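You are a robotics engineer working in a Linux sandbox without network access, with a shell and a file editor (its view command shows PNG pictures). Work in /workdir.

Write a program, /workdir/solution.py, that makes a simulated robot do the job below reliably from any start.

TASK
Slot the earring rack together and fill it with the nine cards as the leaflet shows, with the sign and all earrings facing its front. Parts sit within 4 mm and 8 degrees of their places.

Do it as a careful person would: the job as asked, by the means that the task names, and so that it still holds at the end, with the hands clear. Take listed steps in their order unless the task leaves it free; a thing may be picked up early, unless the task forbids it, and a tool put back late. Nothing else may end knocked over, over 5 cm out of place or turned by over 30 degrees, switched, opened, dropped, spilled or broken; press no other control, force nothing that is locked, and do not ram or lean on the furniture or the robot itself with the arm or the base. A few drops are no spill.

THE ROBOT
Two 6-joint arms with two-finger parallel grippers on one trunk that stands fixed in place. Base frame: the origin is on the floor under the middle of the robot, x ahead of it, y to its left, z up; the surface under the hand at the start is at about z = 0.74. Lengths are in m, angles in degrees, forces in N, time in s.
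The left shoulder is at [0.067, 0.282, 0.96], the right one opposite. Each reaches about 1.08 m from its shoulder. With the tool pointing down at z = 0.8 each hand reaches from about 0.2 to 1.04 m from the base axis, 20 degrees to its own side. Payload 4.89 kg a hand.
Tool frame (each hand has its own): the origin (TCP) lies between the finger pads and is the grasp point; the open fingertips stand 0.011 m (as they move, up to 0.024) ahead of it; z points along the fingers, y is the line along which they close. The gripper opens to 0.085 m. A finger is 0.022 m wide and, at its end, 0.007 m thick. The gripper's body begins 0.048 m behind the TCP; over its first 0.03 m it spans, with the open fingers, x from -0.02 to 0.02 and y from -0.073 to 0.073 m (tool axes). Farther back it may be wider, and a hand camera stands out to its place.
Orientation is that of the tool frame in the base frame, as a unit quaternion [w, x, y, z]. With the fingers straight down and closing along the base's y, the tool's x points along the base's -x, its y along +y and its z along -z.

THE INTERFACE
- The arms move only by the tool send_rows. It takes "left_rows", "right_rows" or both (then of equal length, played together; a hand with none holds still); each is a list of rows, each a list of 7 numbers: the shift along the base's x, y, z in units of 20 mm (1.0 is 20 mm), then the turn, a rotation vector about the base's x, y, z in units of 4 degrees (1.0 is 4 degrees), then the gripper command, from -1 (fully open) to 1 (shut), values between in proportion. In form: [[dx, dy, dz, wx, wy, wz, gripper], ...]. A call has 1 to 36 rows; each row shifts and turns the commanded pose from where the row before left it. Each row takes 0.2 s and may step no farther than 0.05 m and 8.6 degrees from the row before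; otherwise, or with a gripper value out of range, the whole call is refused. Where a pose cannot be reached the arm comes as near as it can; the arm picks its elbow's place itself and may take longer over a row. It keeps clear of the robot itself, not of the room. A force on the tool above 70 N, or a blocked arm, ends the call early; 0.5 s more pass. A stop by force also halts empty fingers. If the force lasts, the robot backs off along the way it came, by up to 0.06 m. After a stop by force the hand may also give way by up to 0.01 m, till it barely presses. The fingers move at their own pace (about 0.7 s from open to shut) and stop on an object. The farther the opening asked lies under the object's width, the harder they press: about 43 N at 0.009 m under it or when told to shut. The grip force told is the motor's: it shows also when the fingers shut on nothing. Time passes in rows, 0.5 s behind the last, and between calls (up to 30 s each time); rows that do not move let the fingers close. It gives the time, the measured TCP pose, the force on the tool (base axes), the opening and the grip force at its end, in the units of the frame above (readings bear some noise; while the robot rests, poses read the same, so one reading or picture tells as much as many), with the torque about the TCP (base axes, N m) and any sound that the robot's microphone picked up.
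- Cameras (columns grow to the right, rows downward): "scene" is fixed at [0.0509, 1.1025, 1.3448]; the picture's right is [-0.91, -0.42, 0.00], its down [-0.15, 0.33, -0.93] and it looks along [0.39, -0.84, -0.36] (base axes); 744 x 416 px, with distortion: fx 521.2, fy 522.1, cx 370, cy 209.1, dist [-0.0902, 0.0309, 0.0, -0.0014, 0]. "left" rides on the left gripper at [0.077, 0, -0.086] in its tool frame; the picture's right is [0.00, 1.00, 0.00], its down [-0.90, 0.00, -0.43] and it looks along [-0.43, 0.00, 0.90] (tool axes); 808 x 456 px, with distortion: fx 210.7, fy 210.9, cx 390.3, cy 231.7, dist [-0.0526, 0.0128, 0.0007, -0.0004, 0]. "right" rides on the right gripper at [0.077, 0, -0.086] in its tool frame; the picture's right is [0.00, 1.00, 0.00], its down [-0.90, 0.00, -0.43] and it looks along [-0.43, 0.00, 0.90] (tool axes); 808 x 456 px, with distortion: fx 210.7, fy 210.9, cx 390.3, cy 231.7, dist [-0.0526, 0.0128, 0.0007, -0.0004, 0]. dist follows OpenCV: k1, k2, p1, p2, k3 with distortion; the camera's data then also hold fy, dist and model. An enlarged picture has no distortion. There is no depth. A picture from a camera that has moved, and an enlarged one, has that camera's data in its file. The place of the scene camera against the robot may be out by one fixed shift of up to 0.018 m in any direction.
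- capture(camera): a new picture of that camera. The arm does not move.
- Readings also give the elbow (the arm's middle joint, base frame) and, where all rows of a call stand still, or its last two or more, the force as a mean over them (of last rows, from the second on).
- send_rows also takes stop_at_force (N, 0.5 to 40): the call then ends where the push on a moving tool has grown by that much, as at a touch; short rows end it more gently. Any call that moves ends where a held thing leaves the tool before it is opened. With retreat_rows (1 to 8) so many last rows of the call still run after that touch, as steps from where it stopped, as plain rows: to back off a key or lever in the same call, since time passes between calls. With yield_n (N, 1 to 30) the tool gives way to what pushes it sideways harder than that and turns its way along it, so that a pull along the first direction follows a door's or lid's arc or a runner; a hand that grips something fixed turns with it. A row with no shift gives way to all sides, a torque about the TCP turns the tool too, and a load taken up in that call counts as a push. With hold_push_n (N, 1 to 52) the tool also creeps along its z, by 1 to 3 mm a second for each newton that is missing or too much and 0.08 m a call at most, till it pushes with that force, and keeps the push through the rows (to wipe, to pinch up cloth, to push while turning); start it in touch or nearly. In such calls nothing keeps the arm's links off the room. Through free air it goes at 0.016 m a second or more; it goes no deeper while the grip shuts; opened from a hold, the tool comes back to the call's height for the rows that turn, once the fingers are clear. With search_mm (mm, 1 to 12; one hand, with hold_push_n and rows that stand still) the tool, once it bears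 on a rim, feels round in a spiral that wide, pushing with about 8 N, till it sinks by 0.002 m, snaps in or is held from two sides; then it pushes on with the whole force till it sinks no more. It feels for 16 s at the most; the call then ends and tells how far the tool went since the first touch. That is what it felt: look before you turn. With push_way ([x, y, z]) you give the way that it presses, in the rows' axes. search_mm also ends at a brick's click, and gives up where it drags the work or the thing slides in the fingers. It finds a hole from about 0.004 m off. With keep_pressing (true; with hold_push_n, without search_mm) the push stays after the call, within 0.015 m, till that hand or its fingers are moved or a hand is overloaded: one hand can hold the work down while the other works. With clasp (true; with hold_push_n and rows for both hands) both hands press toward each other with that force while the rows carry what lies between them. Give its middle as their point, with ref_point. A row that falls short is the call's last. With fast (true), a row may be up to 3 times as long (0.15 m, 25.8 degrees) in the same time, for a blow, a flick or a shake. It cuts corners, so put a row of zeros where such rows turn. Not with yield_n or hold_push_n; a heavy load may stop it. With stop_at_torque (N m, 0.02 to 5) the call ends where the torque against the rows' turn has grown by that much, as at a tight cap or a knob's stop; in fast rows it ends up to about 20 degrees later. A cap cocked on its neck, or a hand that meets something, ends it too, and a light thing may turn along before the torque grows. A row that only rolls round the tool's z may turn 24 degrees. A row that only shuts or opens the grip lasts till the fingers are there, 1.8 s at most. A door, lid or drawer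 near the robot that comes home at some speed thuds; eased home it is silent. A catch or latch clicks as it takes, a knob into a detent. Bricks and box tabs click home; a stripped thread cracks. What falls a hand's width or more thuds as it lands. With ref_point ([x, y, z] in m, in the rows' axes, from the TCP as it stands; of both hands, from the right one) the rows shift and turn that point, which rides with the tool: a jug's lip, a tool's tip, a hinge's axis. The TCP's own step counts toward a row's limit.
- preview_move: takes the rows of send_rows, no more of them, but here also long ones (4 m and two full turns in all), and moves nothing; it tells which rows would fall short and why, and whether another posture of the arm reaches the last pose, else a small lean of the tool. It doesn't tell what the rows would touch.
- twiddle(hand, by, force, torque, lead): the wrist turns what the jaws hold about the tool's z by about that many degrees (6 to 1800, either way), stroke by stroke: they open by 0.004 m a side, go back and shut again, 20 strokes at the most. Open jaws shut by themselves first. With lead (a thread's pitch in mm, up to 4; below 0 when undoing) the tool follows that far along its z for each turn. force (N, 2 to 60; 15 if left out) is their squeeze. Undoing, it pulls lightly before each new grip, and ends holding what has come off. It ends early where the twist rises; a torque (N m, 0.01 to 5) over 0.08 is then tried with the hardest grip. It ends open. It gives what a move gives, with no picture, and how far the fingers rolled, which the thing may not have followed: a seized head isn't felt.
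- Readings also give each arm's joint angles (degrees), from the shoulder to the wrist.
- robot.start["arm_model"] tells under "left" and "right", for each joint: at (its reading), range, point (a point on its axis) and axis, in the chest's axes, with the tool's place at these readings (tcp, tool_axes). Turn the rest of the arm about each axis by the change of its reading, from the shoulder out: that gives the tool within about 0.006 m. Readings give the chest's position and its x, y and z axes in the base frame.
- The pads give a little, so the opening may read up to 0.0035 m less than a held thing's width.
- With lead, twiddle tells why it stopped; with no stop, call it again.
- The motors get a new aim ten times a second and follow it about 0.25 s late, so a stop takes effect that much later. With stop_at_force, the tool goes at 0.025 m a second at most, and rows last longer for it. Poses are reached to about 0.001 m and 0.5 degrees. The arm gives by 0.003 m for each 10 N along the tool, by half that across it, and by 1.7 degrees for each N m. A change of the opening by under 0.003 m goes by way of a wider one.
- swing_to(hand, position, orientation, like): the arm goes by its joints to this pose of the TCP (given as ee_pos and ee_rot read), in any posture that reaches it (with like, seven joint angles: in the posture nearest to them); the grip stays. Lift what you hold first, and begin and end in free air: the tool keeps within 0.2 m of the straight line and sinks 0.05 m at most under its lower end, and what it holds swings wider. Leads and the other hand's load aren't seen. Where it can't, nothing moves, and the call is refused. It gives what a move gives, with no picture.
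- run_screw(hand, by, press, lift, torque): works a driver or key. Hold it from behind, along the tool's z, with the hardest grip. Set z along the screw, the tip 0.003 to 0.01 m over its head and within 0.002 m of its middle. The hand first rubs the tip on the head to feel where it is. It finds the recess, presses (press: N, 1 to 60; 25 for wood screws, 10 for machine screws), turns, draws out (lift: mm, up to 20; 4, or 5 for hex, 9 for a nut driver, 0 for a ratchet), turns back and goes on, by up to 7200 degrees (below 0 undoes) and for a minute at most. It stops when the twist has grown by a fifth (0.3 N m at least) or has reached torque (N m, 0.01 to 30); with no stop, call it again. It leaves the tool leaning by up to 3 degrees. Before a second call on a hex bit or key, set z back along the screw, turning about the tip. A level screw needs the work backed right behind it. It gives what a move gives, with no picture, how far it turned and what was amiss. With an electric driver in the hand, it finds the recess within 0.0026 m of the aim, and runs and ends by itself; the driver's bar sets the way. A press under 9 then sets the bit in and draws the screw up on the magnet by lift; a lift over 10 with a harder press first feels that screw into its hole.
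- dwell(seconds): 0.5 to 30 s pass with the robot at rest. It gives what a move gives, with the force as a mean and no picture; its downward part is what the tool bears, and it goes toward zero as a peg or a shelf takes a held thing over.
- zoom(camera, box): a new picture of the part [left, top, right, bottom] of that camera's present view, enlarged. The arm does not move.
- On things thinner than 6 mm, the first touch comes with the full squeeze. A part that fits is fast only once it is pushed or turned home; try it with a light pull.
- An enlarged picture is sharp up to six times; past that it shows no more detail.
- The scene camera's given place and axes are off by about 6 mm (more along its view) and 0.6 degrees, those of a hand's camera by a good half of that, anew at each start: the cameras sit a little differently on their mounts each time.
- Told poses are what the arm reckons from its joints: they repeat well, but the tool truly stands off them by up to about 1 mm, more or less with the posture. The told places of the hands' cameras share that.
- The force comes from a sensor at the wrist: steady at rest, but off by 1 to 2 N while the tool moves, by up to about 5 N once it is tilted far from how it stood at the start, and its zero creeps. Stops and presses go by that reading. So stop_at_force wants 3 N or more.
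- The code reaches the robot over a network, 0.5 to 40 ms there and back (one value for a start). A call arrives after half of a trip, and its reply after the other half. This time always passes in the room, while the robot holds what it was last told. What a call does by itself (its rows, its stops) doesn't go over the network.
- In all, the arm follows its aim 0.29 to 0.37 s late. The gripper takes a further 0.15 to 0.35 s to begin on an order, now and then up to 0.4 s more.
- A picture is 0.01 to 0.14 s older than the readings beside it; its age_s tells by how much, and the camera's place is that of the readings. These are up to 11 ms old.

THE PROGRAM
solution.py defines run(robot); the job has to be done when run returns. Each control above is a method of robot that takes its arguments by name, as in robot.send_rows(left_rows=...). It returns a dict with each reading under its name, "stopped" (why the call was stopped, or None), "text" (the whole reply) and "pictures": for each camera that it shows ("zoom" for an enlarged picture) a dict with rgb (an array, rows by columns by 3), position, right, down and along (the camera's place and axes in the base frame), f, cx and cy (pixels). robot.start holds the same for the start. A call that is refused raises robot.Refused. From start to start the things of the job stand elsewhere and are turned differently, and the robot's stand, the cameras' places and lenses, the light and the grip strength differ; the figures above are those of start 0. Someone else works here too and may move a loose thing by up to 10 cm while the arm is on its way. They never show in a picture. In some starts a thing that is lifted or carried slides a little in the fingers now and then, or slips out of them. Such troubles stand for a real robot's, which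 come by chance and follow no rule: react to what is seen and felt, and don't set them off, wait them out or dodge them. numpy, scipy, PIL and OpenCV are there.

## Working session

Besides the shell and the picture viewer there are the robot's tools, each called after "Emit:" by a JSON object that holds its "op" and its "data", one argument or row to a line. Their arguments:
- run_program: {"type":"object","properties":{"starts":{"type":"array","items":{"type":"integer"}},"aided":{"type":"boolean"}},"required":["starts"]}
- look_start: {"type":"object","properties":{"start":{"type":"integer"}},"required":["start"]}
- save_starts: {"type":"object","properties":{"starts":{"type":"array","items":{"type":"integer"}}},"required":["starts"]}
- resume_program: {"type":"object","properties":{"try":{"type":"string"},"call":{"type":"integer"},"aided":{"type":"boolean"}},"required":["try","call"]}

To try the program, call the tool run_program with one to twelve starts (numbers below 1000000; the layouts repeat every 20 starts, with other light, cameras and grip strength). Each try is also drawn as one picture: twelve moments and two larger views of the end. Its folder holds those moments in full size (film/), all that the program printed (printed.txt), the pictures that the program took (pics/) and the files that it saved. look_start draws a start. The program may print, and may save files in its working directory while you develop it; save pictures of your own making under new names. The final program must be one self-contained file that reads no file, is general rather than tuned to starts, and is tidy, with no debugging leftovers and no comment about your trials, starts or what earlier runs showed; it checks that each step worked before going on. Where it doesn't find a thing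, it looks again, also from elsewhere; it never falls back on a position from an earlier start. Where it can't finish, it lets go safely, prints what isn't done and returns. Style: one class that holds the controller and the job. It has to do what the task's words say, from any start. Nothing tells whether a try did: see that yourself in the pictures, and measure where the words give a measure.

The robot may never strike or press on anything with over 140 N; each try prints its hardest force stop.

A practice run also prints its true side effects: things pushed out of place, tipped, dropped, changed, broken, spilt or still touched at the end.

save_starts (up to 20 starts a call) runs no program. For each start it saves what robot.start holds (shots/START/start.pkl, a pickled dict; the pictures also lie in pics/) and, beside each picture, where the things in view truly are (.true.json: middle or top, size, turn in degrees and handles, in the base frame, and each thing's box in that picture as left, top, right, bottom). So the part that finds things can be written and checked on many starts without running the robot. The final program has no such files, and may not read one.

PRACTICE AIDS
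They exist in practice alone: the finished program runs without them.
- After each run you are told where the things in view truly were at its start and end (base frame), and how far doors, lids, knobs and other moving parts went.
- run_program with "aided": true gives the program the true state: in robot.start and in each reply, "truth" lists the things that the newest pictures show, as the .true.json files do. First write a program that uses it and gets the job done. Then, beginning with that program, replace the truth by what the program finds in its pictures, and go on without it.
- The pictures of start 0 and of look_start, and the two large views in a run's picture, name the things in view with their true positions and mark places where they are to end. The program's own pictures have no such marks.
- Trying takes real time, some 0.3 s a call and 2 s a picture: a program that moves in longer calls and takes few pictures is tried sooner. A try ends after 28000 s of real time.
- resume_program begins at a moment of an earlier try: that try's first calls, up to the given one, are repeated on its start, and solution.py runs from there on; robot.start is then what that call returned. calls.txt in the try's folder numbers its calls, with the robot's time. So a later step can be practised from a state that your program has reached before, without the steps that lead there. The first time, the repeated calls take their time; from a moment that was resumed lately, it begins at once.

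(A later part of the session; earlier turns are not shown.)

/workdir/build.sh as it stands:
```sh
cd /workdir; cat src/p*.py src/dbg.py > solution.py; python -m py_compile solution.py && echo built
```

```bash
cd /workdir && sh build.sh && wc -l src/*.py && cat src/p0_head.py
```

```text
built
   76 src/dbg.py
  294 src/p0_head.py
  384 src/p1_motion.py
   89 src/p2_find.py
  217 src/p3_stock.py
  225 src/p4_job.py
 1285 total
"""Slots the earring rack together and fills it with the nine cards, as its leaflet shows.

Lengths are in millimetres and angles in degrees; a pose is a 4 x 4 matrix in the robot's base frame.
Every part has its own frame: x along the rack's width, y towards its back, z up.
"""
import itertools
from types import SimpleNamespace

import cv2
import numpy as np
from scipy.optimize import least_squares
from scipy.spatial.transform import Rotation


def shift(x=0.0, y=0.0, z=0.0):
    pose = np.eye(4)
    pose[:3, 3] = x, y, z
    return pose


def turn(x=0.0, y=0.0, z=0.0):
    """The pose that turns by this rotation vector."""
    pose = np.eye(4)
    pose[:3, :3] = Rotation.from_rotvec([x, y, z], degrees=True).as_matrix()
    return pose


def to_pose(six):
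    return shift(*six[:3]) @ turn(*six[3:])


def to_six(pose):
    return np.r_[pose[:3, 3], Rotation.from_matrix(pose[:3, :3]).as_rotvec(degrees=True)]


def inv(pose):
    return np.linalg.inv(pose)


def carry(pose, points):
    return np.asarray(points, float) @ pose[:3, :3].T + pose[:3, 3]


def unit(vector):
    return vector / np.maximum(np.linalg.norm(vector, axis=-1, keepdims=True), 1e-9)


def heading(pose):
    return np.degrees(np.arctan2(pose[1, 0], pose[0, 0]))


def upright(pose):
    return shift(*pose[:3, 3]) @ turn(z=heading(pose))


def stance(pose):
    """A pose without the slight lean that a part has in its slot."""
    return upright(pose) if pose[2, 2] > np.cos(np.radians(3.5)) else pose


def grid(xs, ys, zs):
    return np.array(list(itertools.product(xs, ys, zs)), float).reshape(-1, 3)


def rectangle(half_x, half_y, z, x=0.0, y=0.0):
    return np.array([[x + i * half_x, y + j * half_y, z] for i, j in ((-1, -1), (1, -1), (1, 1), (-1, 1))])


def rim(half_x, half_y, z):
    """Points some 20 mm apart round a rectangle."""
    xs, ys = (np.linspace(-half, half, int(half / 10) + 2) for half in (half_x, half_y))
    return np.r_[grid(xs, (-half_y, half_y), [z]), grid((-half_x, half_x), ys[1:-1], [z])]


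def loft(first, second, first_cap, second_cap):
    """Edges (both ends and the normals of both faces) of the walls between two polygons."""
    ahead = np.roll(first, -1, axis=0)
    walls = unit(np.cross(ahead - first, second - first))
    edges = []
    for k, wall in enumerate(walls):
        edges.append([first[k], ahead[k], wall, first_cap])
        edges.append([second[k], second[(k + 1) % len(walls)], wall, second_cap])
        edges.append([first[k], second[k], wall, walls[k - 1]])
    return np.array(edges, float)


def block(half_x, half_y, low, high):
    return loft(rectangle(half_x, half_y, low), rectangle(half_x, half_y, high), (0, 0, -1), (0, 0, 1))


def flat(half_x, half_y, z, x, y):
    """Edges of a rectangle on a face that looks up."""
    ends = rectangle(half_x, half_y, z, x, y)
    return np.array([[a, b, (0, 0, 1), (0, 0, 1)] for a, b in zip(ends, np.roll(ends, -1, axis=0))], float)


def slot(half_x, half_y, top, chamfer, x=0.0, y=0.0):
    """Edges of the chamfered mouth of a slot."""
    mouth = rectangle(half_x + chamfer, half_y + chamfer, top, x, y)
    throat = rectangle(half_x, half_y, top - chamfer, x, y)
    edges = loft(mouth, throat, (0, 0, 1), (0, 0, 0))
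    return edges[np.arange(len(edges)) % 3 != 2]


def shape(edges, boxes):
    """A model: the edges that a picture may show, and boxes (low and high corner) that fill it."""
    low, high = np.array(boxes, float).reshape(-1, 2, 3).transpose(1, 0, 2)
    return SimpleNamespace(edges=np.concatenate([np.zeros((0, 4, 3)), *edges]), centres=(low + high) / 2,
                           halves=np.abs(high - low) / 2, axes=np.tile(np.eye(3), (len(low), 1, 1)))


def solid(half_x, half_y, low, high):
    return shape([block(half_x, half_y, low, high)], [(-half_x, -half_y, low, half_x, half_y, high)])


def joined(members):
    """One model from pairs of a model and its pose."""
    columns = [(np.concatenate([carry(pose, model.edges[:, :2]), model.edges[:, 2:] @ pose[:3, :3].T], axis=1),
                carry(pose, model.centres), model.halves, model.axes @ pose[:3, :3].T)
               for model, pose in [(shape([], []), shift()), *members]]
    edges, centres, halves, axes = (np.concatenate(column) for column in zip(*columns))
    return SimpleNamespace(edges=edges, centres=centres, halves=halves, axes=axes)


def gap(first, second):
    """A lower bound, up to 30 mm, of the distance between two models."""
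    offsets = first.centres[:, None] - second.centres
    outside = np.abs(np.einsum("jkl,ijl->ijk", second.axes, offsets)) - second.halves
    i, j = np.nonzero(outside.max(axis=2) - np.linalg.norm(first.halves, axis=1)[:, None] < 30)
    a, b = first.axes[i], second.axes[j]
    ways = unit(np.concatenate([a, b, np.cross(a[:, :, None], b[:, None]).reshape(-1, 9, 3)], axis=1))
    extents = sum(np.einsum("pwk,pk->pw", np.abs(ways @ axes.transpose(0, 2, 1)), halves)
                  for axes, halves in ((a, first.halves[i]), (b, second.halves[j])))
    return (np.abs(np.einsum("pwk,pk->pw", ways, offsets[i, j])) - extents).max(axis=1).min(initial=30)


def corners(model):
    signs = grid((-1, 1), (-1, 1), (-1, 1))
    return (model.centres[:, None] + (signs * model.halves[:, None]) @ model.axes).reshape(-1, 3)


def middle(model):
    points = corners(model)
    return (points.min(axis=0) + points.max(axis=0)) / 2


def fingertip(opening):
    """How far the fingertips stand ahead of the tool's origin."""
    return 11 + 13 * np.sqrt(max(1 - (opening / OPEN) ** 2, 0))


def hand_shape(opening, with_camera=True):
    half, tip = opening / 2, fingertip(opening)
    boxes = [(-39, -50, -190, 39, 50, -95), (-21, -45, -95, 21, 45, -46), (-58, -58, -300, 58, 58, -190)]
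    boxes += [(30, -16, -135, 100, 16, -84)] * with_camera
    for side in (-1, 1):
        for x, inner, outer, back, front in ((11.5, -0.3, 9, tip - 15, tip), (12, -0.3, 13, tip - 42, tip - 15),
                                             (20, -3, 33, -48, tip - 37), (20, -12, 64, -95, tip - 57)):
            inside = max(half + inner, min(half - 0.3, 6))
            boxes.append((-x, side * inside, back, x, side * min(half + outer, 76), front))
    return shape([], boxes)


def corner_shape(ahead, right):
    """The table and the two walls behind it."""
    return shape([], [(200, -900, TABLE - 40, 1400, 900, TABLE), (ahead, -900, 0, 1400, 900, 2000),
                      (-900, -1400, 0, 1400, right, 2000)])


def pointing(x, y, z, yaw=0.0, tilt=0.0):
    """A tool that points down, its camera on the side of -x; tilted away from that side, then turned about z."""
    return shift(x, y, z) @ turn(z=yaw) @ turn(y=180 - tilt)


def grasps(spots, yaws, tilts):
    """Tool poses with their costs, from spots (cost, and where the fingertips go), turns and tilts (cost, angle)."""
    return [(cost + more, pointing(*spot, yaw, tilt) @ shift(z=-24))
            for cost, *spot in spots for yaw in yaws for more, tilt in tilts]


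def panel_shape():
    outline, boxes, front = [(-70, 0)], [], -70
    for y, floor in STEPS:
        back = min(y + 20, 50)
        outline += [(front, floor + 6), (y - 12.5, floor + 6), (y - 11.3, floor + 4.8), (y - 11.3, floor),
                    (y + 11.3, floor), (y + 11.3, floor + 4.8), (y + 12.5, floor + 6), (back, floor + 6)]
        boxes += [(front, 0, 70, floor), (front, 0, y - 11.6, floor + 5.6), (y + 11.6, 0, 70, floor + 5.6)]
        front = back
    outline += [(50, 200), (56.5, 200), (57.7, 198.8), (57.7, 178), (62.3, 178), (62.3, 198.8), (63.5, 200),
                (70, 200), (70, 0)]
    boxes += [(50, 0, 70, 178), (50, 0, 57.4, 199.6), (62.6, 0, 70, 199.6)]
    right, left = (np.array([(x, y, z) for y, z in outline]) for x in (4.5, -4.5))
    return shape([loft(right, left, (1, 0, 0), (-1, 0, 0))], [(-4.5, a, b, 4.5, c, d) for a, b, c, d in boxes])


def notched(half_y, height, depth, slots=()):
    """A bar as wide as the rack, with a notch in its underside for each panel."""
    outline = [(-112, 0)]
    for x in PANEL_XS:
        outline += [(x - 4.8, 0), (x - 4.8, depth), (x + 4.8, depth), (x + 4.8, 0)]
    outline += [(112, 0), (112, height), (-112, height)]
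    front, back = (np.array([(x, y, z) for x, z in outline], float) for y in (-half_y, half_y))
    spans = ((-112, -89.8), (-80.2, 80.2), (89.8, 112))
    boxes = [(-112, -half_y, depth, 112, half_y, height - 1.7 * bool(slots))]
    return shape([loft(front, back, (0, -1, 0), (0, 1, 0)), *slots],
                 boxes + [(a, -half_y, 0, b, half_y, depth) for a, b in spans])


TABLE = 740.0
OPEN = 85.3
PANEL_XS = (-85.0, 85.0)
STEPS = ((-48.0, 30.0), (-8.0, 60.0), (32.0, 90.0))    # middle and floor of a panel's notches
SLOT_XS = (-64.0, 0.0, 64.0)
TRAY_SLOTS = grid((-72, 0, 72), (-40, 0, 40), [0])

# The origin is the middle of the underside; the base's lies on the level of its slots' floors.
BASE = shape([block(115, 80, -6, 12), flat(30, 4, 12.3, 0, -72)] + [slot(4.8, 70.3, 12, 1.2, x) for x in PANEL_XS],
             [(-115, -80, -6, 115, 80, 10.6)])
PANEL = panel_shape()
RAIL = notched(11, 23, 5, [slot(23.05, 0.9, 23, 1.5, x) for x in SLOT_XS])
CARD = shape([block(22.5, 0.7, 0, 64)], [(-22.5, -0.7, 0, 22.5, 0.7, 64)]
             + [(x - 5, -5.5, 16, x + 5, -0.7, 48) for x in (-10, 10)])
SIGN = notched(2, 46, 6)
TRAY = shape([block(105, 58.5, -6, 10)] + [flat(23.1, 1.1, 10, x, y) for x, y, _ in TRAY_SLOTS], [(-105, -58.5, -6, 105, 58.5, 10)])
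MODELS = {"base": BASE, "panel": PANEL, "rail": RAIL, "card": CARD, "sign": SIGN, "card holder": TRAY,
          "panel holder": solid(52, 80, -6, 10), "sign holder": solid(125, 25, -6, 10),
          "leaflet": joined([(solid(215, 1, 0, 308), turn(x=-30))])}
SAG = turn(x=2)    # a card leans forward in its slot under its earrings' weight
CARD_DEPTH = 11.0
HOVER = 32.0    # height over its seat's mouth to which a part is carried

# For each kind of part: the jaws' opening round it, on the way to it and when letting go, how far it is
# lifted out, how deep it goes in, and the ways to hold it.
SLIGHT_TILTS = [(abs(tilt) / 5, tilt) for tilt in (0, 10, -10, 20, -20)]
KINDS = {
    "panel": SimpleNamespace(width=9, approach=30, release=20, lift=45, depth=12, grasps=(
        grasps([(0, 0, -6, 33), (3, 0, 34, 63), (4, 0, -46, 18)], [90],
               [(abs(tilt - 15) / 8, tilt) for tilt in range(5, 60, 10)])
        + grasps([(8, 0, 60, 166)], (90, -90), [(abs(tilt) / 8, tilt) for tilt in range(-30, 31, 15)]))),
    "rail": SimpleNamespace(width=22, approach=42, release=31, lift=45, depth=6, grasps=(
        grasps([(0, 0, 0, 7), (3, 25, 0, 7), (3, -25, 0, 7)], (0, 180), SLIGHT_TILTS))),
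    "card": SimpleNamespace(width=1.4, approach=17, release=11, lift=38, depth=CARD_DEPTH, grasps=(
        grasps([(0, 0, 0, 50), (1, 8, 0, 50), (1, -8, 0, 50)], (0, 180), SLIGHT_TILTS))),
    "sign": SimpleNamespace(width=4, approach=24, release=14, lift=48, depth=22, grasps=(
        grasps([(0, -10, 0, 23)], [0], SLIGHT_TILTS) + grasps([(0, 10, 0, 23)], [180], SLIGHT_TILTS))),
}

# The leaflet's steps: the parts and their places in the base's frame.
LEAFLET_STEPS = [
    ("panel", [shift(x) for x in PANEL_XS]),
    *(("rail", [shift(0, y, floor - 5), shift(0, y, floor - 5) @ turn(z=180)]) for y, floor in STEPS),
    *((colour + " card", [shift(x, y, floor + 18 - CARD_DEPTH) for x in SLOT_XS])
      for colour, (y, floor) in zip(("black", "white", "brown"), STEPS)),
    ("sign", [shift(0, 60, 172)]),
]

# Colours as ranges of warmth, greenness and brightness (logarithms, against the table's).
TINTS = {"table": ((-0.3, 0.08), (-0.06, 0.06), (-9, 9)), "grey": ((0.08, 0.33), (-0.08, 0.05), (-0.9, 9)),
         "paper": ((0.15, 0.6), (-0.04, 0.15), (-0.6, 9)), "wood": ((0.38, 0.82), (0.03, 0.2), (-1.2, 9)),
         "brown": ((0.82, 1.4), (-0.1, 0.1), (-9, 9)), "green": ((-0.3, 0.5), (0.1, 0.6), (-9, -0.4))}

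# Points of each kind of thing that show a colour (weight above 0), or do not.
PROBES = {
    "base": [("brown", 1, rim(106, 71, 12)), ("brown", -1, rim(124, 89, 12))],
    "rail": [("wood", 1, rim(106, 6, 23)), ("wood", -1, rim(122, 22, 23))],
    "panel": [("wood", 0.6, grid([0], range(-60, 61, 20), [25])), ("wood", 0.6, grid([0], [60], (90, 140, 185)))],
    "panel holder": [("wood", -1, rim(55, 88, 25)), ("grey", 0.4, rim(45, 76, 10))],
    "sign": [("green", 0.7, grid(range(-90, 91, 15), [0], [28])), ("wood", 0.5, grid(range(-105, 106, 15), [0], [46]))],
    "sign holder": [("grey", 0.5, rim(119, 19, 10)), ("table", -0.3, rim(119, 19, 10)),
                    ("table", 0.3, rim(134, 34, 10)), ("grey", -0.5, rim(134, 34, 10))],
    "card": [],
    "card holder": [("grey", 0.7, np.r_[rim(100, 52, 10), grid((-36, 36), range(-40, 41, 20), [10])]),
                    ("table", -0.5, rim(100, 52, 10)), ("table", 0.5, rim(115, 67, 10)), ("grey", -0.5, rim(115, 67, 10))],
    "leaflet": [(tint, weight, carry(turn(x=-30), points)) for tint, weight, points in (
        ("paper", 1, grid(range(-208, 209, 26), [0], (6, 100))), ("paper", 0.3, grid((-208, 208), [0], (200, 300))),
        ("paper", -1, np.r_[grid(range(-200, 201, 40), [0], [-10]), grid((-225, 225), [0], (6, 100, 200))]))],
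}

# What there is to find: how many, the height of its origin over the table, and what stands in it.
STOCK = {"base": (1, 6, None, ()), "rail": (3, 0, None, ()), "leaflet": (1, 1, None, ()),
         "panel holder": (1, 6, "panel", ((-27, 0, 0), (27, 0, 0))), "sign holder": (1, 6, "sign", ((0, 0, 0),)),
         "card holder": (1, 6, "card", TRAY_SLOTS)}

CAMERA = shift(77, 0, -86.2) @ turn(y=-25.5) @ turn(z=90)    # a hand's camera in its tool frame
SIDE = {"left": 1, "right": -1}
OTHER = {"left": "right", "right": "left"}
SHOULDER = {hand: np.array([60, 420 * side, 960]) for hand, side in SIDE.items()}
UPPER_ARM, FOREARM = 425.0, 392.0


class Setback(Exception):
    """A step did not work out."""
```

```bash
cd /workdir && cat src/p1_motion.py
```

```text
class RackBuilder:
    """Drives both arms: finds the parts, carries each to its place and checks that it sits there."""

    def __init__(self, robot):
        self.robot = robot
        self.now = robot.start
        self.lens = {hand: robot.start["pictures"][hand] for hand in SIDE}
        self.bias = {hand: np.zeros(3) for hand in SIDE}
        self.mount = {hand: np.eye(4) for hand in SIDE}
        self.lag = {hand: np.zeros(6) for hand in SIDE}
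        self.jaws = {hand: OPEN for hand in SIDE}
        self.load = {hand: None for hand in SIDE}
        self.table_colour = {}
        self.corner = corner_shape(930, -560)
        self.things = []
        self.astray = []
        self.failed = []
        self.base = None
        for hand in SIDE:
            self.note_camera(hand, self.lens[hand])
        self.aim = {hand: self.tool(hand) for hand in SIDE}

    # ------------------------------------------------------------------ arms

    def tool(self, hand):
        """The measured pose of a hand, on the same footing as the told poses of its camera."""
        w, x, y, z = self.now[hand + "_ee_rot"]
        pose = shift(*(1000 * np.array(self.now[hand + "_ee_pos"]) + self.bias[hand]))
        pose[:3, :3] = Rotation.from_quat([x, y, z, w]).as_matrix()
        return pose

    def opening(self, hand):
        return 1000 * self.now[hand + "_gripper_width"]

    @staticmethod
    def posture(hand, position, direction):
        """How the arm stands for a tool that points along direction: its wrist's joints, from the shoulder."""
        centre = position - 242 * direction - SHOULDER[hand]
        azimuth = np.arctan2(centre[1], centre[0]) + SIDE[hand] * np.arcsin(134 / max(np.hypot(*centre[:2]), 135))
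        outward = np.array([np.cos(azimuth), np.sin(azimuth), 0])
        inward = SIDE[hand] * np.array([outward[1], -outward[0], 0])
        axis = SIDE[hand] * np.cross(inward, direction)
        centre = centre - 134 * inward
        joint = centre - 100 * unit(axis)
        return SimpleNamespace(centre=centre, joint=joint, axis=axis, inward=inward, span=np.linalg.norm(joint))

    def arm_shape(self, hand, pose):
        """Boxes round the links of the arm whose hand is at this pose."""
        arm = self.posture(hand, pose[:3, 3], pose[:3, 2])
        along = (UPPER_ARM ** 2 - FOREARM ** 2 + arm.span ** 2) / (2 * arm.span)
        aside = SIDE[hand] * np.cross(arm.inward, unit(arm.joint)) * np.sqrt(max(UPPER_ARM ** 2 - along ** 2, 0))
        elbow = along * unit(arm.joint) + aside
        starts = np.array([np.zeros(3), elbow, elbow, arm.joint, arm.joint])
        ends = np.array([elbow, elbow + unit(arm.joint - elbow), arm.joint, arm.joint + [0, 0, 1], arm.centre])
        offsets, widths, radii = np.array([(138, 62, 62), (38, 100, 62), (7, 50, 50), (38, 96, 48), (134, 48, 50)]).T
        ways, across = unit(ends - starts), np.tile(arm.inward, (5, 1))
        return SimpleNamespace(edges=np.zeros((0, 4, 3)), axes=np.stack([ways, across, np.cross(ways, across)], axis=1),
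                               centres=SHOULDER[hand] + (starts + ends) / 2 + offsets[:, None] * across,
                               halves=np.c_[np.linalg.norm(ends - starts, axis=1) / 2 + radii, widths, radii])

    def roll(self, hand, pose):
        """The angle of the last joint at this pose."""
        axis = self.posture(hand, pose[:3, 3], pose[:3, 2]).axis
        return np.degrees(np.arctan2(axis @ pose[:3, 1], -axis @ pose[:3, 0]))

    def reaches(self, hand, pose, stretch=803):
        arm = self.posture(hand, pose[:3, 3], pose[:3, 2])
        return 190 < arm.span < stretch and np.linalg.norm(arm.axis) > 0.4 and abs(self.roll(hand, pose)) < 168

    def between(self, hand, start, end, speed):
        """Poses a row apart on a straight way that starts and ends gently and keeps the last joint in range."""
        rolls = self.roll(hand, start), self.roll(hand, end)

        def at(share):
            position = start[:3, 3] + share * (end[:3, 3] - start[:3, 3])
            z = unit(start[:3, 2] + share * (end[:3, 2] - start[:3, 2]))
            x = -unit(self.posture(hand, position, z).axis)
            pose = shift(*position)
            pose[:3, :3] = np.c_[x, np.cross(z, x), z]
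            return pose @ turn(z=rolls[0] + share * (rolls[1] - rolls[0]))

        coarse = [at(share) for share in np.linspace(0, 1, 13)]
        angle = 12 * max(np.linalg.norm(to_six(inv(a) @ b)[3:]) for a, b in zip(coarse, coarse[1:]))
        count = int(np.ceil(1.5 * max(np.linalg.norm(end[:3, 3] - start[:3, 3]) / speed, angle / 8, 0.1)))
        return [at(share * share * (3 - 2 * share)) for share in np.arange(1, count + 1) / count]

    def play(self, hand, poses, **options):
        """Sends the hand through these poses; tells whether it went all the way."""
        grip = float(np.clip(1 - 2 * self.jaws[hand] / OPEN, -1, 1))
        for first in range(0, len(poses), 36):
            rows = []
            for pose in poses[first:first + 36]:
                last, self.aim[hand] = self.aim[hand], pose
                rows.append([*((pose - last)[:3, 3] / 20).tolist(), *(to_six(pose @ inv(last))[3:] / 4).tolist(), grip])
            self.now = self.robot.send_rows(**{hand + "_rows": rows}, **options)
            if self.now["stopped"]:
                self.aim[hand], self.lag[hand] = self.tool(hand), np.zeros(6)
            self.check_loads()
            if self.now["stopped"]:
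                return False
        miss = to_six(inv(self.aim[hand]) @ self.tool(hand))
        if np.abs(miss).max() > 7:
            return False
        self.lag[hand] += (1.0 if len(poses) > 12 else 0.5) * (miss - self.lag[hand])
        return True

    def check_loads(self):
        """Notices a part that has left the fingers."""
        for hand, part in self.load.items():
            if part is not None and self.opening(hand) < 0.4 * KINDS[part.kind].width:
                part.pose, self.load[hand] = self.tool(hand) @ part.held, None
                self.astray.append((hand, part))
                raise Setback("the %s slipped out of the fingers" % part.name)

    def move(self, hand, *stations, speed=45.0, rest=2, **options):
        poses = []
        for station in stations:
            poses += self.between(hand, poses[-1] if poses else self.aim[hand], station, speed)
        return self.play(hand, poses + poses[-1:] * rest, **options)

    def follow(self, hand, poses):
        if not self.play(hand, poses):
            raise Setback("the %s hand was held up: %s" % (hand, self.now["stopped"] or "it fell short"))

    def go(self, hand, goal, speed=45.0):
        self.follow(hand, self.between(hand, self.aim[hand], goal, speed))

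    def set_jaws(self, hand, opening):
        self.jaws[hand] = opening
        self.play(hand, [self.aim[hand]])

    def corrected(self, hand, goal):
        """The aim that brings the measured pose to goal, as far as their difference has lasted over the last moves."""
        return goal @ to_pose(-self.lag[hand])

    # ------------------------------------------------------------------ free ways

    def obstacles(self, *ignored):
        """All that stands on the table, as pairs of a model and its pose."""
        return [(thing.model, thing.pose) for thing in self.things
                if all(thing is not other for other in (*ignored, *self.load.values()))]

    def scenery(self, *ignored):
        return joined([(self.corner, shift()), *self.obstacles(*ignored)])

    def outline(self, hand):
        """The hand with what it holds."""
        part = self.load[hand]
        if part is None:
            return hand_shape(self.jaws[hand])
        return joined([(hand_shape(KINDS[part.kind].width), shift()), (part.model, part.held)])

    def swept(self, hand, poses, outline):
        """An arm and its hand's outline at all these poses."""
        return joined([(outline, pose) for pose in poses] + [(self.arm_shape(hand, pose), shift()) for pose in poses])

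    def room(self, hand, poses, outline, scenery):
        """The least clearance of an arm over these poses; none at all where it cannot follow them."""
        if not all(self.reaches(hand, pose, 816) for pose in poses):
            return -np.inf
        return gap(self.swept(hand, poses, outline), scenery)

    def keep_out(self, hand):
        """The space round an arm that the other one leaves free."""
        space = self.swept(hand, [self.aim[hand], shift(z=-45) @ self.aim[hand]], self.outline(hand))
        space.halves += 12
        return space

    def climb(self, hand, pose, outline, scenery):
        """Poses a row apart that lead up from pose, drawing in where the arm gets short or the room tight."""
        margin = min(self.room(hand, [pose], outline, scenery) - 0.3, 6)
        inward = np.degrees(np.arctan2(*(SHOULDER[hand] - pose[:3, 3])[1::-1]))
        steps = [np.array([0, 0, 15])] + [carry(turn(z=inward + swing), step) for step in ([6, 0, 15], [13, 0, 12], [18, 0, 4])
                                          for swing in (0, 35, -35, 70, -70)]
        poses = [pose]
        while poses[-1][2, 3] < 1190:
            stretch = max(self.posture(hand, poses[-1][:3, 3], pose[:3, 2]).span, 803)
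            trials = ([shift(*(share * step)) @ poses[-1] for share in (0.5, 1)] for step in steps)
            way = next((way for way in trials if self.reaches(hand, way[1], stretch)
                        and self.room(hand, way, outline, scenery) > margin), None)
            if way is None:
                break
            poses.append(way[1])
        return poses

    def route(self, hand, start, goal, outline, scenery):
        """Poses a row apart along the lowest free way up, across and down again; None if there is none."""
        ascents = [self.climb(hand, pose, outline, scenery) for pose in (start, goal)]
        for margin, height in itertools.product((18, 7), np.arange(min(start[2, 3], goal[2, 3]), 1220, 30)):
            up, down = (poses[:1 + sum(pose[2, 3] < height for pose in poses)] for poses in ascents)
            if self.room(hand, [up[-1], *self.between(hand, up[-1], down[-1], 24)], outline, scenery) > margin:
                return up + self.between(hand, up[-1], down[-1], 2.5 * margin) + down[::-1] + [goal]
        return None

    def pass_by(self, hand, goal):
        """Takes a hand to goal by a free way past the other arm; tells whether there is one."""
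        if np.allclose(self.aim[hand], goal):
            return True
        other = self.keep_out(OTHER[hand])
        if self.room(hand, [goal], self.outline(hand), other) < 20:
            return False
        poses = self.route(hand, self.aim[hand], goal, self.outline(hand), joined([(self.scenery(), shift()), (other, shift())]))
        if poses:
            self.follow(hand, poses)
        return bool(poses)

    def make_way(self, hand, goal):
        """Takes a hand to goal, if need be after the arms have withdrawn; tells whether there is a way."""
        for idle in (OTHER[hand], hand, OTHER[hand]):
            if self.pass_by(hand, goal):
                return True
            self.pass_by(idle, self.parking(idle))
        return self.pass_by(hand, goal)

    def travel(self, hand, goal):
        if not self.make_way(hand, goal):
            raise Setback("the %s hand has no free way" % hand)

    @staticmethod
    def parking(hand):
        return pointing(350, 350 * SIDE[hand], 1100)

    def park(self, hand):
        self.travel(hand, self.parking(hand))

    # ------------------------------------------------------------------ cameras

    @staticmethod
    def camera_pose(picture):
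        pose = shift(*(1000 * np.asarray(picture["position"])))
        axes = np.c_[picture["right"], picture["down"], picture["along"]]
        pose[:3, :3] = Rotation.from_matrix(axes).as_matrix()
        return pose

    def note_camera(self, hand, picture):
        self.bias[hand] += (self.camera_pose(picture) @ inv(CAMERA) - self.tool(hand))[:3, 3]

    def picture(self, hand, points=None, margin=8):
        """An enlarged picture of the hand's camera that takes in these points, or all that the hand leaves free."""
        lens = self.lens[hand]
        height, width = lens["rgb"].shape[:2]
        low, high = np.array([0.11 * width, 0]), np.array([0.86 * width, 0.75 * height])
        if points is not None:
            seen = carry(inv(self.tool(hand) @ CAMERA @ self.mount[hand]), points)
            seen[:, 2] = np.maximum(seen[:, 2], 0.3 * np.linalg.norm(seen[:, :2], axis=1) + 1)
            matrix = np.array([[lens["f"], 0, lens["cx"]], [0, lens["fy"], lens["cy"]], [0, 0, 1]])
            pixels = cv2.projectPoints(seen, np.zeros(3), np.zeros(3), matrix, lens["dist"])[0][:, 0]
            low = np.clip(pixels.min(axis=0) - margin, 0, [width - 20, height - 20])
            high = np.clip(pixels.max(axis=0) + margin, low + 20, [width, height])
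        size = np.array([width, height]) * max(*((high - low) / [width, height]), 1 / 6)
        low = np.clip((low + high - size) / 2, 0, [width, height] - size)
        zoomed = self.robot.zoom(camera=hand, box=[int(v) for v in (*low, *(low + size))])["pictures"]["zoom"]
        self.note_camera(hand, zoomed)
        return self.prepared(hand, zoomed, {side: (self.tool(side), self.opening(side)) for side in SIDE})

    def prepared(self, hand, picture, hands):
        smooth = cv2.GaussianBlur(np.sqrt(picture["rgb"].astype(np.float32) + 8), (0, 0), 0.8)
        slopes = [cv2.Sobel(smooth, cv2.CV_32F, *order, scale=0.125) for order in ((1, 0), (0, 1))]
        red, green, blue = np.log(cv2.GaussianBlur(picture["rgb"].astype(np.float32), (0, 0), 0.7) + 6).transpose(2, 0, 1)
        told = self.camera_pose(picture)
        outlines = joined([(hand_shape(opening, side != hand), tool) for side, (tool, opening) in hands.items()]
                          + [(self.arm_shape(OTHER[hand], hands[OTHER[hand]][0]), shift())])
        outlines.halves += [0.7, 0, 1.5]
        return SimpleNamespace(hand=hand, rgb=picture["rgb"], slopes=slopes, f=picture["f"], told=told, hands=outlines,
                               tools={side: tool for side, (tool, _) in hands.items()},
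                               colours=np.dstack([red - blue, green - (red + blue) / 2, green]),
                               centre=np.array([picture["cx"], picture["cy"]]),
                               grain=max(float(np.median(np.linalg.norm(slopes[0], axis=2))), 0.015))

    def eye(self, view):
        return view.told @ self.mount[view.hand]

    def project(self, view, points):
        """Pixels and depths of points."""
        seen = carry(inv(self.eye(view)), points)
        return view.centre + view.f * seen[..., :2] / np.maximum(seen[..., 2:], 1.0), seen[..., 2]

    def in_sight(self, view, points, screens=()):
        """Which points lie in the picture with neither a hand nor one of the screens (model, pose) before them."""
        pixels, depths = self.project(view, points)
        clear = (depths > 20) & np.all((pixels > 4) & (pixels < np.array(view.rgb.shape[1::-1]) - 5), axis=1)
        eye, boxes = self.eye(view)[:3, 3], joined([(view.hands, shift()), *screens])
        eyes = np.einsum("bkl,bl->bk", boxes.axes, eye - boxes.centres)
        rays = ((points[clear] - eye) @ boxes.axes.reshape(-1, 3).T).reshape(-1, len(eyes), 3) + 1e-9
        first, second = (0.1 - boxes.halves - eyes) / rays, (boxes.halves - 0.1 - eyes) / rays
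        enter, leave = np.minimum(first, second).max(axis=2), np.maximum(first, second).min(axis=2)
        clear[clear] = ~np.any((enter < leave) & (enter < 1) & (leave > 0), axis=1)
        return clear

    # ------------------------------------------------------------------ fitting models to pictures

    def edge_samples(self, view, model, pose, frame, screens, span):
        """Along the visible edges: the edge strength across each, and how a move of frame shifts it (pixels)."""
        ends = carry(pose, model.edges[:, :2])
        eye = self.eye(view)[:3, 3]
        facing = np.einsum("ikj,ij->ik", model.edges[:, 2:] @ pose[:3, :3].T, unit(eye - ends.mean(axis=1)))
        ends = ends[facing.max(axis=1) > 0.02]
        ways = ends[:, 1] - ends[:, 0]
        rays = ends.mean(axis=1) - eye
        lengths = view.f * np.linalg.norm(np.cross(ways, unit(rays)), axis=1) / np.linalg.norm(rays, axis=1)
        counts = np.where(lengths < 5, 0, np.clip(np.sqrt(lengths * 0.9), 1, 60)).astype(int)
        edge = np.repeat(np.arange(len(ends)), counts)
        shares = (np.arange(len(edge)) - np.repeat(np.cumsum(counts) - counts, counts) + 1) / (counts[edge] + 1)
        points = ends[edge, 0] + shares[:, None] * ways[edge]
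        clear = self.in_sight(view, points, [(model, pose), *screens])
        points, ways = points[clear], unit(ways[edge[clear]])
        if not len(points):
            return np.zeros((0, 2 * span + 1)), np.zeros((0, 6))
        pixels = self.project(view, points)[0]
        along = unit(self.project(view, points + 0.1 * ways)[0] - pixels)
        across = along[:, ::-1] * [-1, 1]
        moves = [*frame[:3, :3].T, *(np.radians(np.cross(axis, points - frame[:3, 3])) for axis in frame[:3, :3].T)]
        rates = np.stack([np.sum((self.project(view, points + 0.01 * move)[0] - pixels) * across, axis=1) / 0.01
                          for move in moves], axis=1)
        line = pixels[:, None] + np.arange(-span, span + 1)[:, None] * across[:, None]
        slope_u, slope_v = (sum(cv2.remap(slope, (line + k * along[:, None]).astype(np.float32), None, cv2.INTER_LINEAR)
                                for k in (-2, 0, 2)) / 3 for slope in view.slopes)
        normal, tangent = (np.linalg.norm(slope_u * way[:, 0, None, None] + slope_v * way[:, 1, None, None], axis=2)
                           for way in (across, along))
        return np.maximum(normal - 0.7 * tangent, 0) / view.grain, rates

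    def sweep(self, views, model, pose, frame, screens, ranges):
        """The move of frame, within these ranges of its six freedoms, that lays the model best on the pictures' edges."""
        free = np.flatnonzero(ranges)
        ranges = np.asarray(ranges, float)[free]
        trials = np.array(list(itertools.product(np.linspace(-1, 1, {1: 61, 2: 41}.get(len(free), 25)), repeat=len(free))))
        scores = np.zeros(len(trials))
        for view in views:
            rates = self.edge_samples(view, model, pose, frame, screens, 1)[1][:, free] * ranges
            if not len(rates):
                continue
            widest = np.abs(rates).sum(axis=1)
            span = int(min(widest.max(), 250)) + 2
            strength = self.edge_samples(view, model, pose, frame, screens, span)[0]
            blur = max(float(np.median(widest)) / 30, 0.7)
            peak = cv2.dilate(strength, np.ones((1, 2 * int(blur) + 1))) >= cv2.dilate(strength, np.ones((1, 2 * int(blur) + 3)))
            evidence = cv2.dilate(strength / (strength + 5), np.ones((1, 2 * int(blur) + 1))) * peak
            evidence = cv2.GaussianBlur(evidence, (2 * int(3 * blur) + 1, 1), blur).astype(np.float32)
            for chunk in range(0, len(rates), 200):
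                places = np.clip(np.rint(rates[chunk:chunk + 200] @ trials.T).astype(int) + span, 0, 2 * span)
                scores += np.take_along_axis(evidence[chunk:chunk + 200], places, axis=1).sum(axis=0)
        best = np.zeros(6)
        best[free] = trials[np.argmax(scores * (1 - 0.01 * np.sum(trials ** 2, axis=1)))] * ranges
        return best

    def fit(self, views, model, pose, spread, search=None, screens=(), frame=None):
        """Fits a model to pictures. Spread and search are in the six freedoms of frame (by default the model's)."""
        frame = pose if frame is None else frame
        local, moved = inv(frame) @ pose, np.zeros(6)
        if search is not None:
            for share in (1.0, 0.2):
                moved += self.sweep(views, model, frame @ to_pose(moved) @ local, frame @ to_pose(moved), screens,
                                    share * np.array(search))
        prior = 1 / np.square(spread)
        for window in (2.5, 2.0, 1.5, 1.2, 1.0, 1.0):
            now = frame @ to_pose(moved)
            samples = [self.edge_samples(view, model, now @ local, now, screens, 7) for view in views]
            strength, rates = (np.concatenate(column) for column in zip(*samples))
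            middle, offsets = strength[:, 1:-1], np.arange(-6, 7)
            peaks = (middle > strength[:, :-2]) & (middle >= strength[:, 2:]) & (middle > 2)
            merit = peaks * middle / (middle + 5) * np.exp(-0.5 * (offsets / (1.5 * window)) ** 2)
            rows, best = np.arange(len(merit)), merit.argmax(axis=1)
            before, top, after = (strength[rows, best + k] for k in range(3))
            gaps = offsets[best] + 0.5 * (after - before) / np.maximum(2 * top - before - after, 1e-6)
            trust = peaks[rows, best] * top / (top + 5)
            step = np.zeros(6)
            for _ in range(4):
                weights = trust / (1 + ((gaps - rates @ step) / (0.6 * window)) ** 2) ** 2 / 0.7 ** 2
                information = rates.T @ (weights[:, None] * rates)
                step = np.linalg.solve(information + np.diag(prior), rates.T @ (weights * gaps) - prior * moved)
            moved = to_six(to_pose(moved) @ to_pose(step))
        matched = (trust > 0.35) & (np.abs(gaps - rates @ step) < 1.3)
        return SimpleNamespace(pose=frame @ to_pose(moved) @ local, moved=moved, information=information,
                               match=matched.sum() / max(len(matched), 12),
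                               doubt=np.sqrt(np.diag(np.linalg.inv(information + np.diag(prior)))))

    def fit_warily(self, views, model, pose, spread, searches, screens, frame=None):
        """Like fit, but it takes a pose that a wider search finds only if that is clearly better."""
        best = self.fit(views, model, pose, spread, None, screens, frame)
        for search in searches:
            if best.match < 0.88:
                wider = self.fit(views, model, pose, spread, search, screens, frame)
                best = wider if wider.match > best.match + 0.07 else best
        return best
```

```bash
cd /workdir && cat src/p2_find.py src/dbg.py
```

```text
    # ------------------------------------------------------------------ finding things by their colours

    def colours_at(self, views, points, screens=()):
        """The colours, against the table's, that these points show in these pictures."""
        found = []
        for view in views:
            columns, rows = np.rint(self.project(view, points[self.in_sight(view, points, screens)])[0]).astype(int).T
            found.append(view.colours[rows, columns] - self.table_colour[view.hand])
        return np.concatenate(found)

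    def note_table(self, views):
        """Takes the table's colour from the cooler half of what one hand's pictures show of it."""
        hand = views[0].hand
        self.table_colour[hand] = np.zeros(3, np.float32)
        found = self.colours_at(views, grid(range(400, 900, 10), range(-400, 300, 10), [TABLE]))
        self.table_colour[hand] = np.median(found[found[:, 0] < np.percentile(found[:, 0], 70)], axis=0)

    def wall(self, views, lines):
        """Of these lines on the table, from near to far, a point of the one along which it meets a wall."""
        shades = [self.colours_at(views, line)[:, 2] for line in lines]
        profile = np.array([np.median(shade) if len(shade) > 5 else np.nan for shade in shades])
        crease = np.nan_to_num(np.minimum(profile[:-8], profile[8:]) - profile[4:-4])
        return lines[3 + crease.argmax() if crease.max() > 0.1 else 0][0]

    def tint_images(self, view, tints):
        """How well each pixel fits each colour, and last where the hand leaves the view free."""
        height, width = view.rgb.shape[:2]
        pixels = np.dstack(np.meshgrid(np.linspace(0, width, width // 6), np.linspace(0, height, height // 6)))
        rays = np.dstack([(pixels - view.centre) / view.f, np.ones(pixels.shape[:2])])
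        free = self.in_sight(view, carry(self.eye(view), 300 * rays.reshape(-1, 3)), self.loads(view))
        free = cv2.resize(free.reshape(rays.shape[:2]).astype(np.float32), (width, height))
        colours = view.colours - self.table_colour[view.hand]
        images = []
        for tint in tints:
            low, high = np.array(TINTS[tint], np.float32).T
            inside = np.minimum(colours - low, high - colours) / np.float32([0.1, 0.04, 0.3])
            images.append(np.clip(inside.min(axis=2) + 0.5, 0, 1) * free)
        return [*images, free]

    def candidates(self, views, thing, centre, radius, yaws, count):
        """The likeliest poses of a thing with all that stands in it, within a square on the table, by their colours."""
        cell, group = 4.0, self.group(thing)
        rest = shift(z=thing.pose[2, 3]) @ inv(upright(thing.pose)) @ thing.pose
        probes = [(tint, weight / sum(other.kind == member.kind for other in group),
                   carry(rest @ inv(thing.pose) @ member.pose, points))
                  for member in group for tint, weight, points in PROBES[member.kind] if member is thing or weight > 0]
        border = int(max(np.linalg.norm(points[:, :2], axis=1).max() for _, _, points in probes) / cell) + 2
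        size = 2 * int(radius / cell) + 1
        corner = np.array(centre[:2]) - cell * (size // 2)
        tints = sorted({tint for tint, _, _ in probes})
        images = [self.tint_images(view, tints) for view in views]
        maps = {}
        for z in {round(z) for _, _, points in probes for z in points[:, 2]}:
            plane = np.array([[cell, 0, corner[0] - cell * border], [0, cell, corner[1] - cell * border], [0, 0, z], [0, 0, 1]])
            total = 0
            for view, layers in zip(views, images):
                warp = np.array([[view.f, 0, view.centre[0]], [0, view.f, view.centre[1]], [0, 0, 1]]) @ (inv(self.eye(view)) @ plane)[:3]
                cells = np.arange(size + 2 * border)
                ahead = warp[2, 0] * cells + warp[2, 1] * cells[:, None] + warp[2, 2] > 30
                total += ahead * np.float32([cv2.warpPerspective(layer, warp, ahead.shape, flags=cv2.INTER_LINEAR | cv2.WARP_INVERSE_MAP)
                                             for layer in layers])
            maps[z] = dict(zip(tints, total[:-1] / (total[-1] + 0.1)))
        best, best_yaw = np.full((size, size), -9, np.float32), np.zeros((size, size))
        for yaw in yaws:
            score = np.zeros((size, size), np.float32)
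            for tint, weight, points in probes:
                for x, y, z in carry(turn(z=yaw), points):
                    column, row = border + round(x / cell), border + round(y / cell)
                    score += weight / len(points) * maps[round(z)][tint][row:row + size, column:column + size]
            best_yaw[score > best] = yaw
            best = np.maximum(best, score)
        places = corner + cell * np.dstack(np.meshgrid(np.arange(size), np.arange(size)))
        extent = np.abs(carry(rest, corners(thing.model))[:, :2]).max(axis=0)
        found = []
        while len(found) < count and best.max() > 0.4:
            peak = np.unravel_index(best.argmax(), best.shape)
            pose = shift(*places[peak]) @ turn(z=best_yaw[peak])
            found.append(pose @ rest)
            offsets = np.abs((places - places[peak]) @ pose[:2, :2])
            alike = np.abs((best_yaw - best_yaw[peak] + 90) % 180 - 90) < 20
            best[np.all(offsets < extent + 8, axis=2) | alike & np.all(offsets < 2 * extent, axis=2)] = -9
        return found

    def search(self, views, thing, centre, radius, yaws, count=1):
        """Up to count poses for a thing: found by its colours, and borne out by its edges."""
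        fits = [self.fit(views, self.group_model(thing), pose, (6, 6, 0.3, 0.05, 0.05, 3), (9, 9, 0, 0, 0, 5), frame=upright(pose))
                for pose in self.candidates(views, thing, centre, radius, yaws, count + 1)]
        return [fit.pose for fit in sorted(fits, key=lambda fit: -fit.match)[:count] if fit.match > 0.46]



import pickle as _pk, time as _tm, traceback as _tb, inspect as _in
np.set_printoptions(precision=2, suppress=True, linewidth=200)
class Dbg(RackBuilder):
    count = 0
    def __init__(self, robot):
        self.log = open('log.txt', 'w'); self.t0 = _tm.time(); self.calls = 0; self.depth = 0; self.fits = []
        super().__init__(robot)
    def note(self, *a):
        print(f'[{self.calls} t{self.now["time"]:.0f} r{_tm.time()-self.t0:.0f}]', *a, file=self.log, flush=True)
    def prepared(self, hand, picture, opening):
        view = super().prepared(hand, picture, opening)
        self.count += 1; self.calls += 1
        view.id = self.count
        pic = dict(picture); pic['rgb'] = cv2.imencode('.jpg', picture['rgb'], [1, 97, cv2.IMWRITE_JPEG_SAMPLING_FACTOR, cv2.IMWRITE_JPEG_SAMPLING_FACTOR_444])[1]
        _pk.dump((hand, pic, opening, dict(self.mount), self.state()), open(f'v{self.count:03d}.pkl', 'wb'))
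        return view
    def state(self):
        ix = lambda t: next((i for i, o in enumerate(self.things) if o is t), None)
        return dict(things=[{**{k: v for k, v in vars(t).items() if k not in ('model', 'host')}, 'host': ix(t.host), 'origin': t.origin and (ix(t.origin[0]), t.origin[1])} for t in self.things],
                    load={h: ix(p) for h, p in self.load.items()}, table=self.table_colour, walls=(self.corner.centres[1, 0] - self.corner.halves[1, 0], self.corner.centres[2, 1] + self.corner.halves[2, 1]), truth=self.now.get('truth'))
    def fit(self, views, model, pose, spread, search=None, screens=(), frame=None):
        f = super().fit(views, model, pose, spread, search, screens, frame)
        who = _in.stack(0)[1].function
        self.note('  fit', who, 'v', [v.id for v in views][:3], f'm{f.match:.2f}', 'moved', f.moved, 'doubt', f.doubt)
        self.fits.append((who, [v.id for v in views], model, pose, f.pose, list(screens), spread, search, frame))
        return f
    def play(self, hand, poses, **options):
        self.calls += (len(poses) + 35) // 36; ok = super().play(hand, poses, **options)
        n = self.now
        if not ok or options or self.load[hand] is not None:
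            self.note('  play', hand[0], len(poses), options or '', 'err', to_six(inv(poses[-1]) @ self.tool(hand)), 'F', np.array(n[hand + '_ft_force']), 'T', np.array(n[hand + '_wrist_torque']), f'w{self.opening(hand):.1f}', n['stopped'] or '')
        self.watch_truth()
        for line in n['text'].split('\n'):
            if any(k in line.lower() for k in ('sound', 'heard', 'thud', 'click', 'short')): self.note('  TEXT', line[:300])
        return ok
    known = None
    def watch_truth(self):
        T = self.now.get('truth')
        if not T: return
        if self.known is None: self.known = []
        for t in T:
            c = np.array(t['centre']) * 1000
            if not any(k in t['name'] for k in ('rack', 'panel', 'rail', 'card', 'sign')): continue
            held = [h for h, p in self.load.items() if p is not None and p.kind in t['name'] and np.linalg.norm(carry(self.tool(h) @ p.held, corners(p.model).max(0) * [0, 0, .5]) - c) < 15]
            if held:
                h = held[0]; p = self.load[h]
                self.note('    held', carry(inv(self.tool(h) @ p.held), c) - corners(p.model).max(0) * [0, 0, .5], t['tilt'])
                continue
            if not any(n == t['name'] and np.linalg.norm(c - k) < 4 for n, k in self.known):
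                if self.things: self.note('  TRUTH', t['name'], c, t['yaw'], t['tilt'])
                self.known.append((t['name'], c))
    def calibrate(self, hand):
        super().calibrate(hand); self.note('CAL', hand, to_six(self.mount[hand]), to_six(self.base.pose))
    def plan(self, parts, seats):
        r = super().plan(parts, seats); hand, part, grasp, seat = r[:4]
        self.note('PLAN', part.name, part.pose[:3, 3], hand, 'tip', (grasp @ shift(z=24))[:3, 3], 'z', grasp[:3, 2], 'x', grasp[:3, 0], 'seat', seat[:3, 3])
        return r


def run(robot):
    b = Dbg(robot)
    finish(b, b.run)


def finish(b, job):
    try:
        job()
    except Exception:
        print(_tb.format_exc()[-200:]); b.note(_tb.format_exc())
        try:
            for h in SIDE: b.play(h, [b.aim[h]] * 4); b.picture(h)
        except Exception: pass
    _pk.dump([(w, i, dict(vars(m)), p, q, [(dict(vars(a)), c) for a, c in s], sp, se, fr) for w, i, m, p, q, s, sp, se, fr in b.fits], open('fits.pkl', 'wb'))
    print('t', b.now['time'], 'pics', b.count, 'real', round(_tm.time() - b.t0))
```

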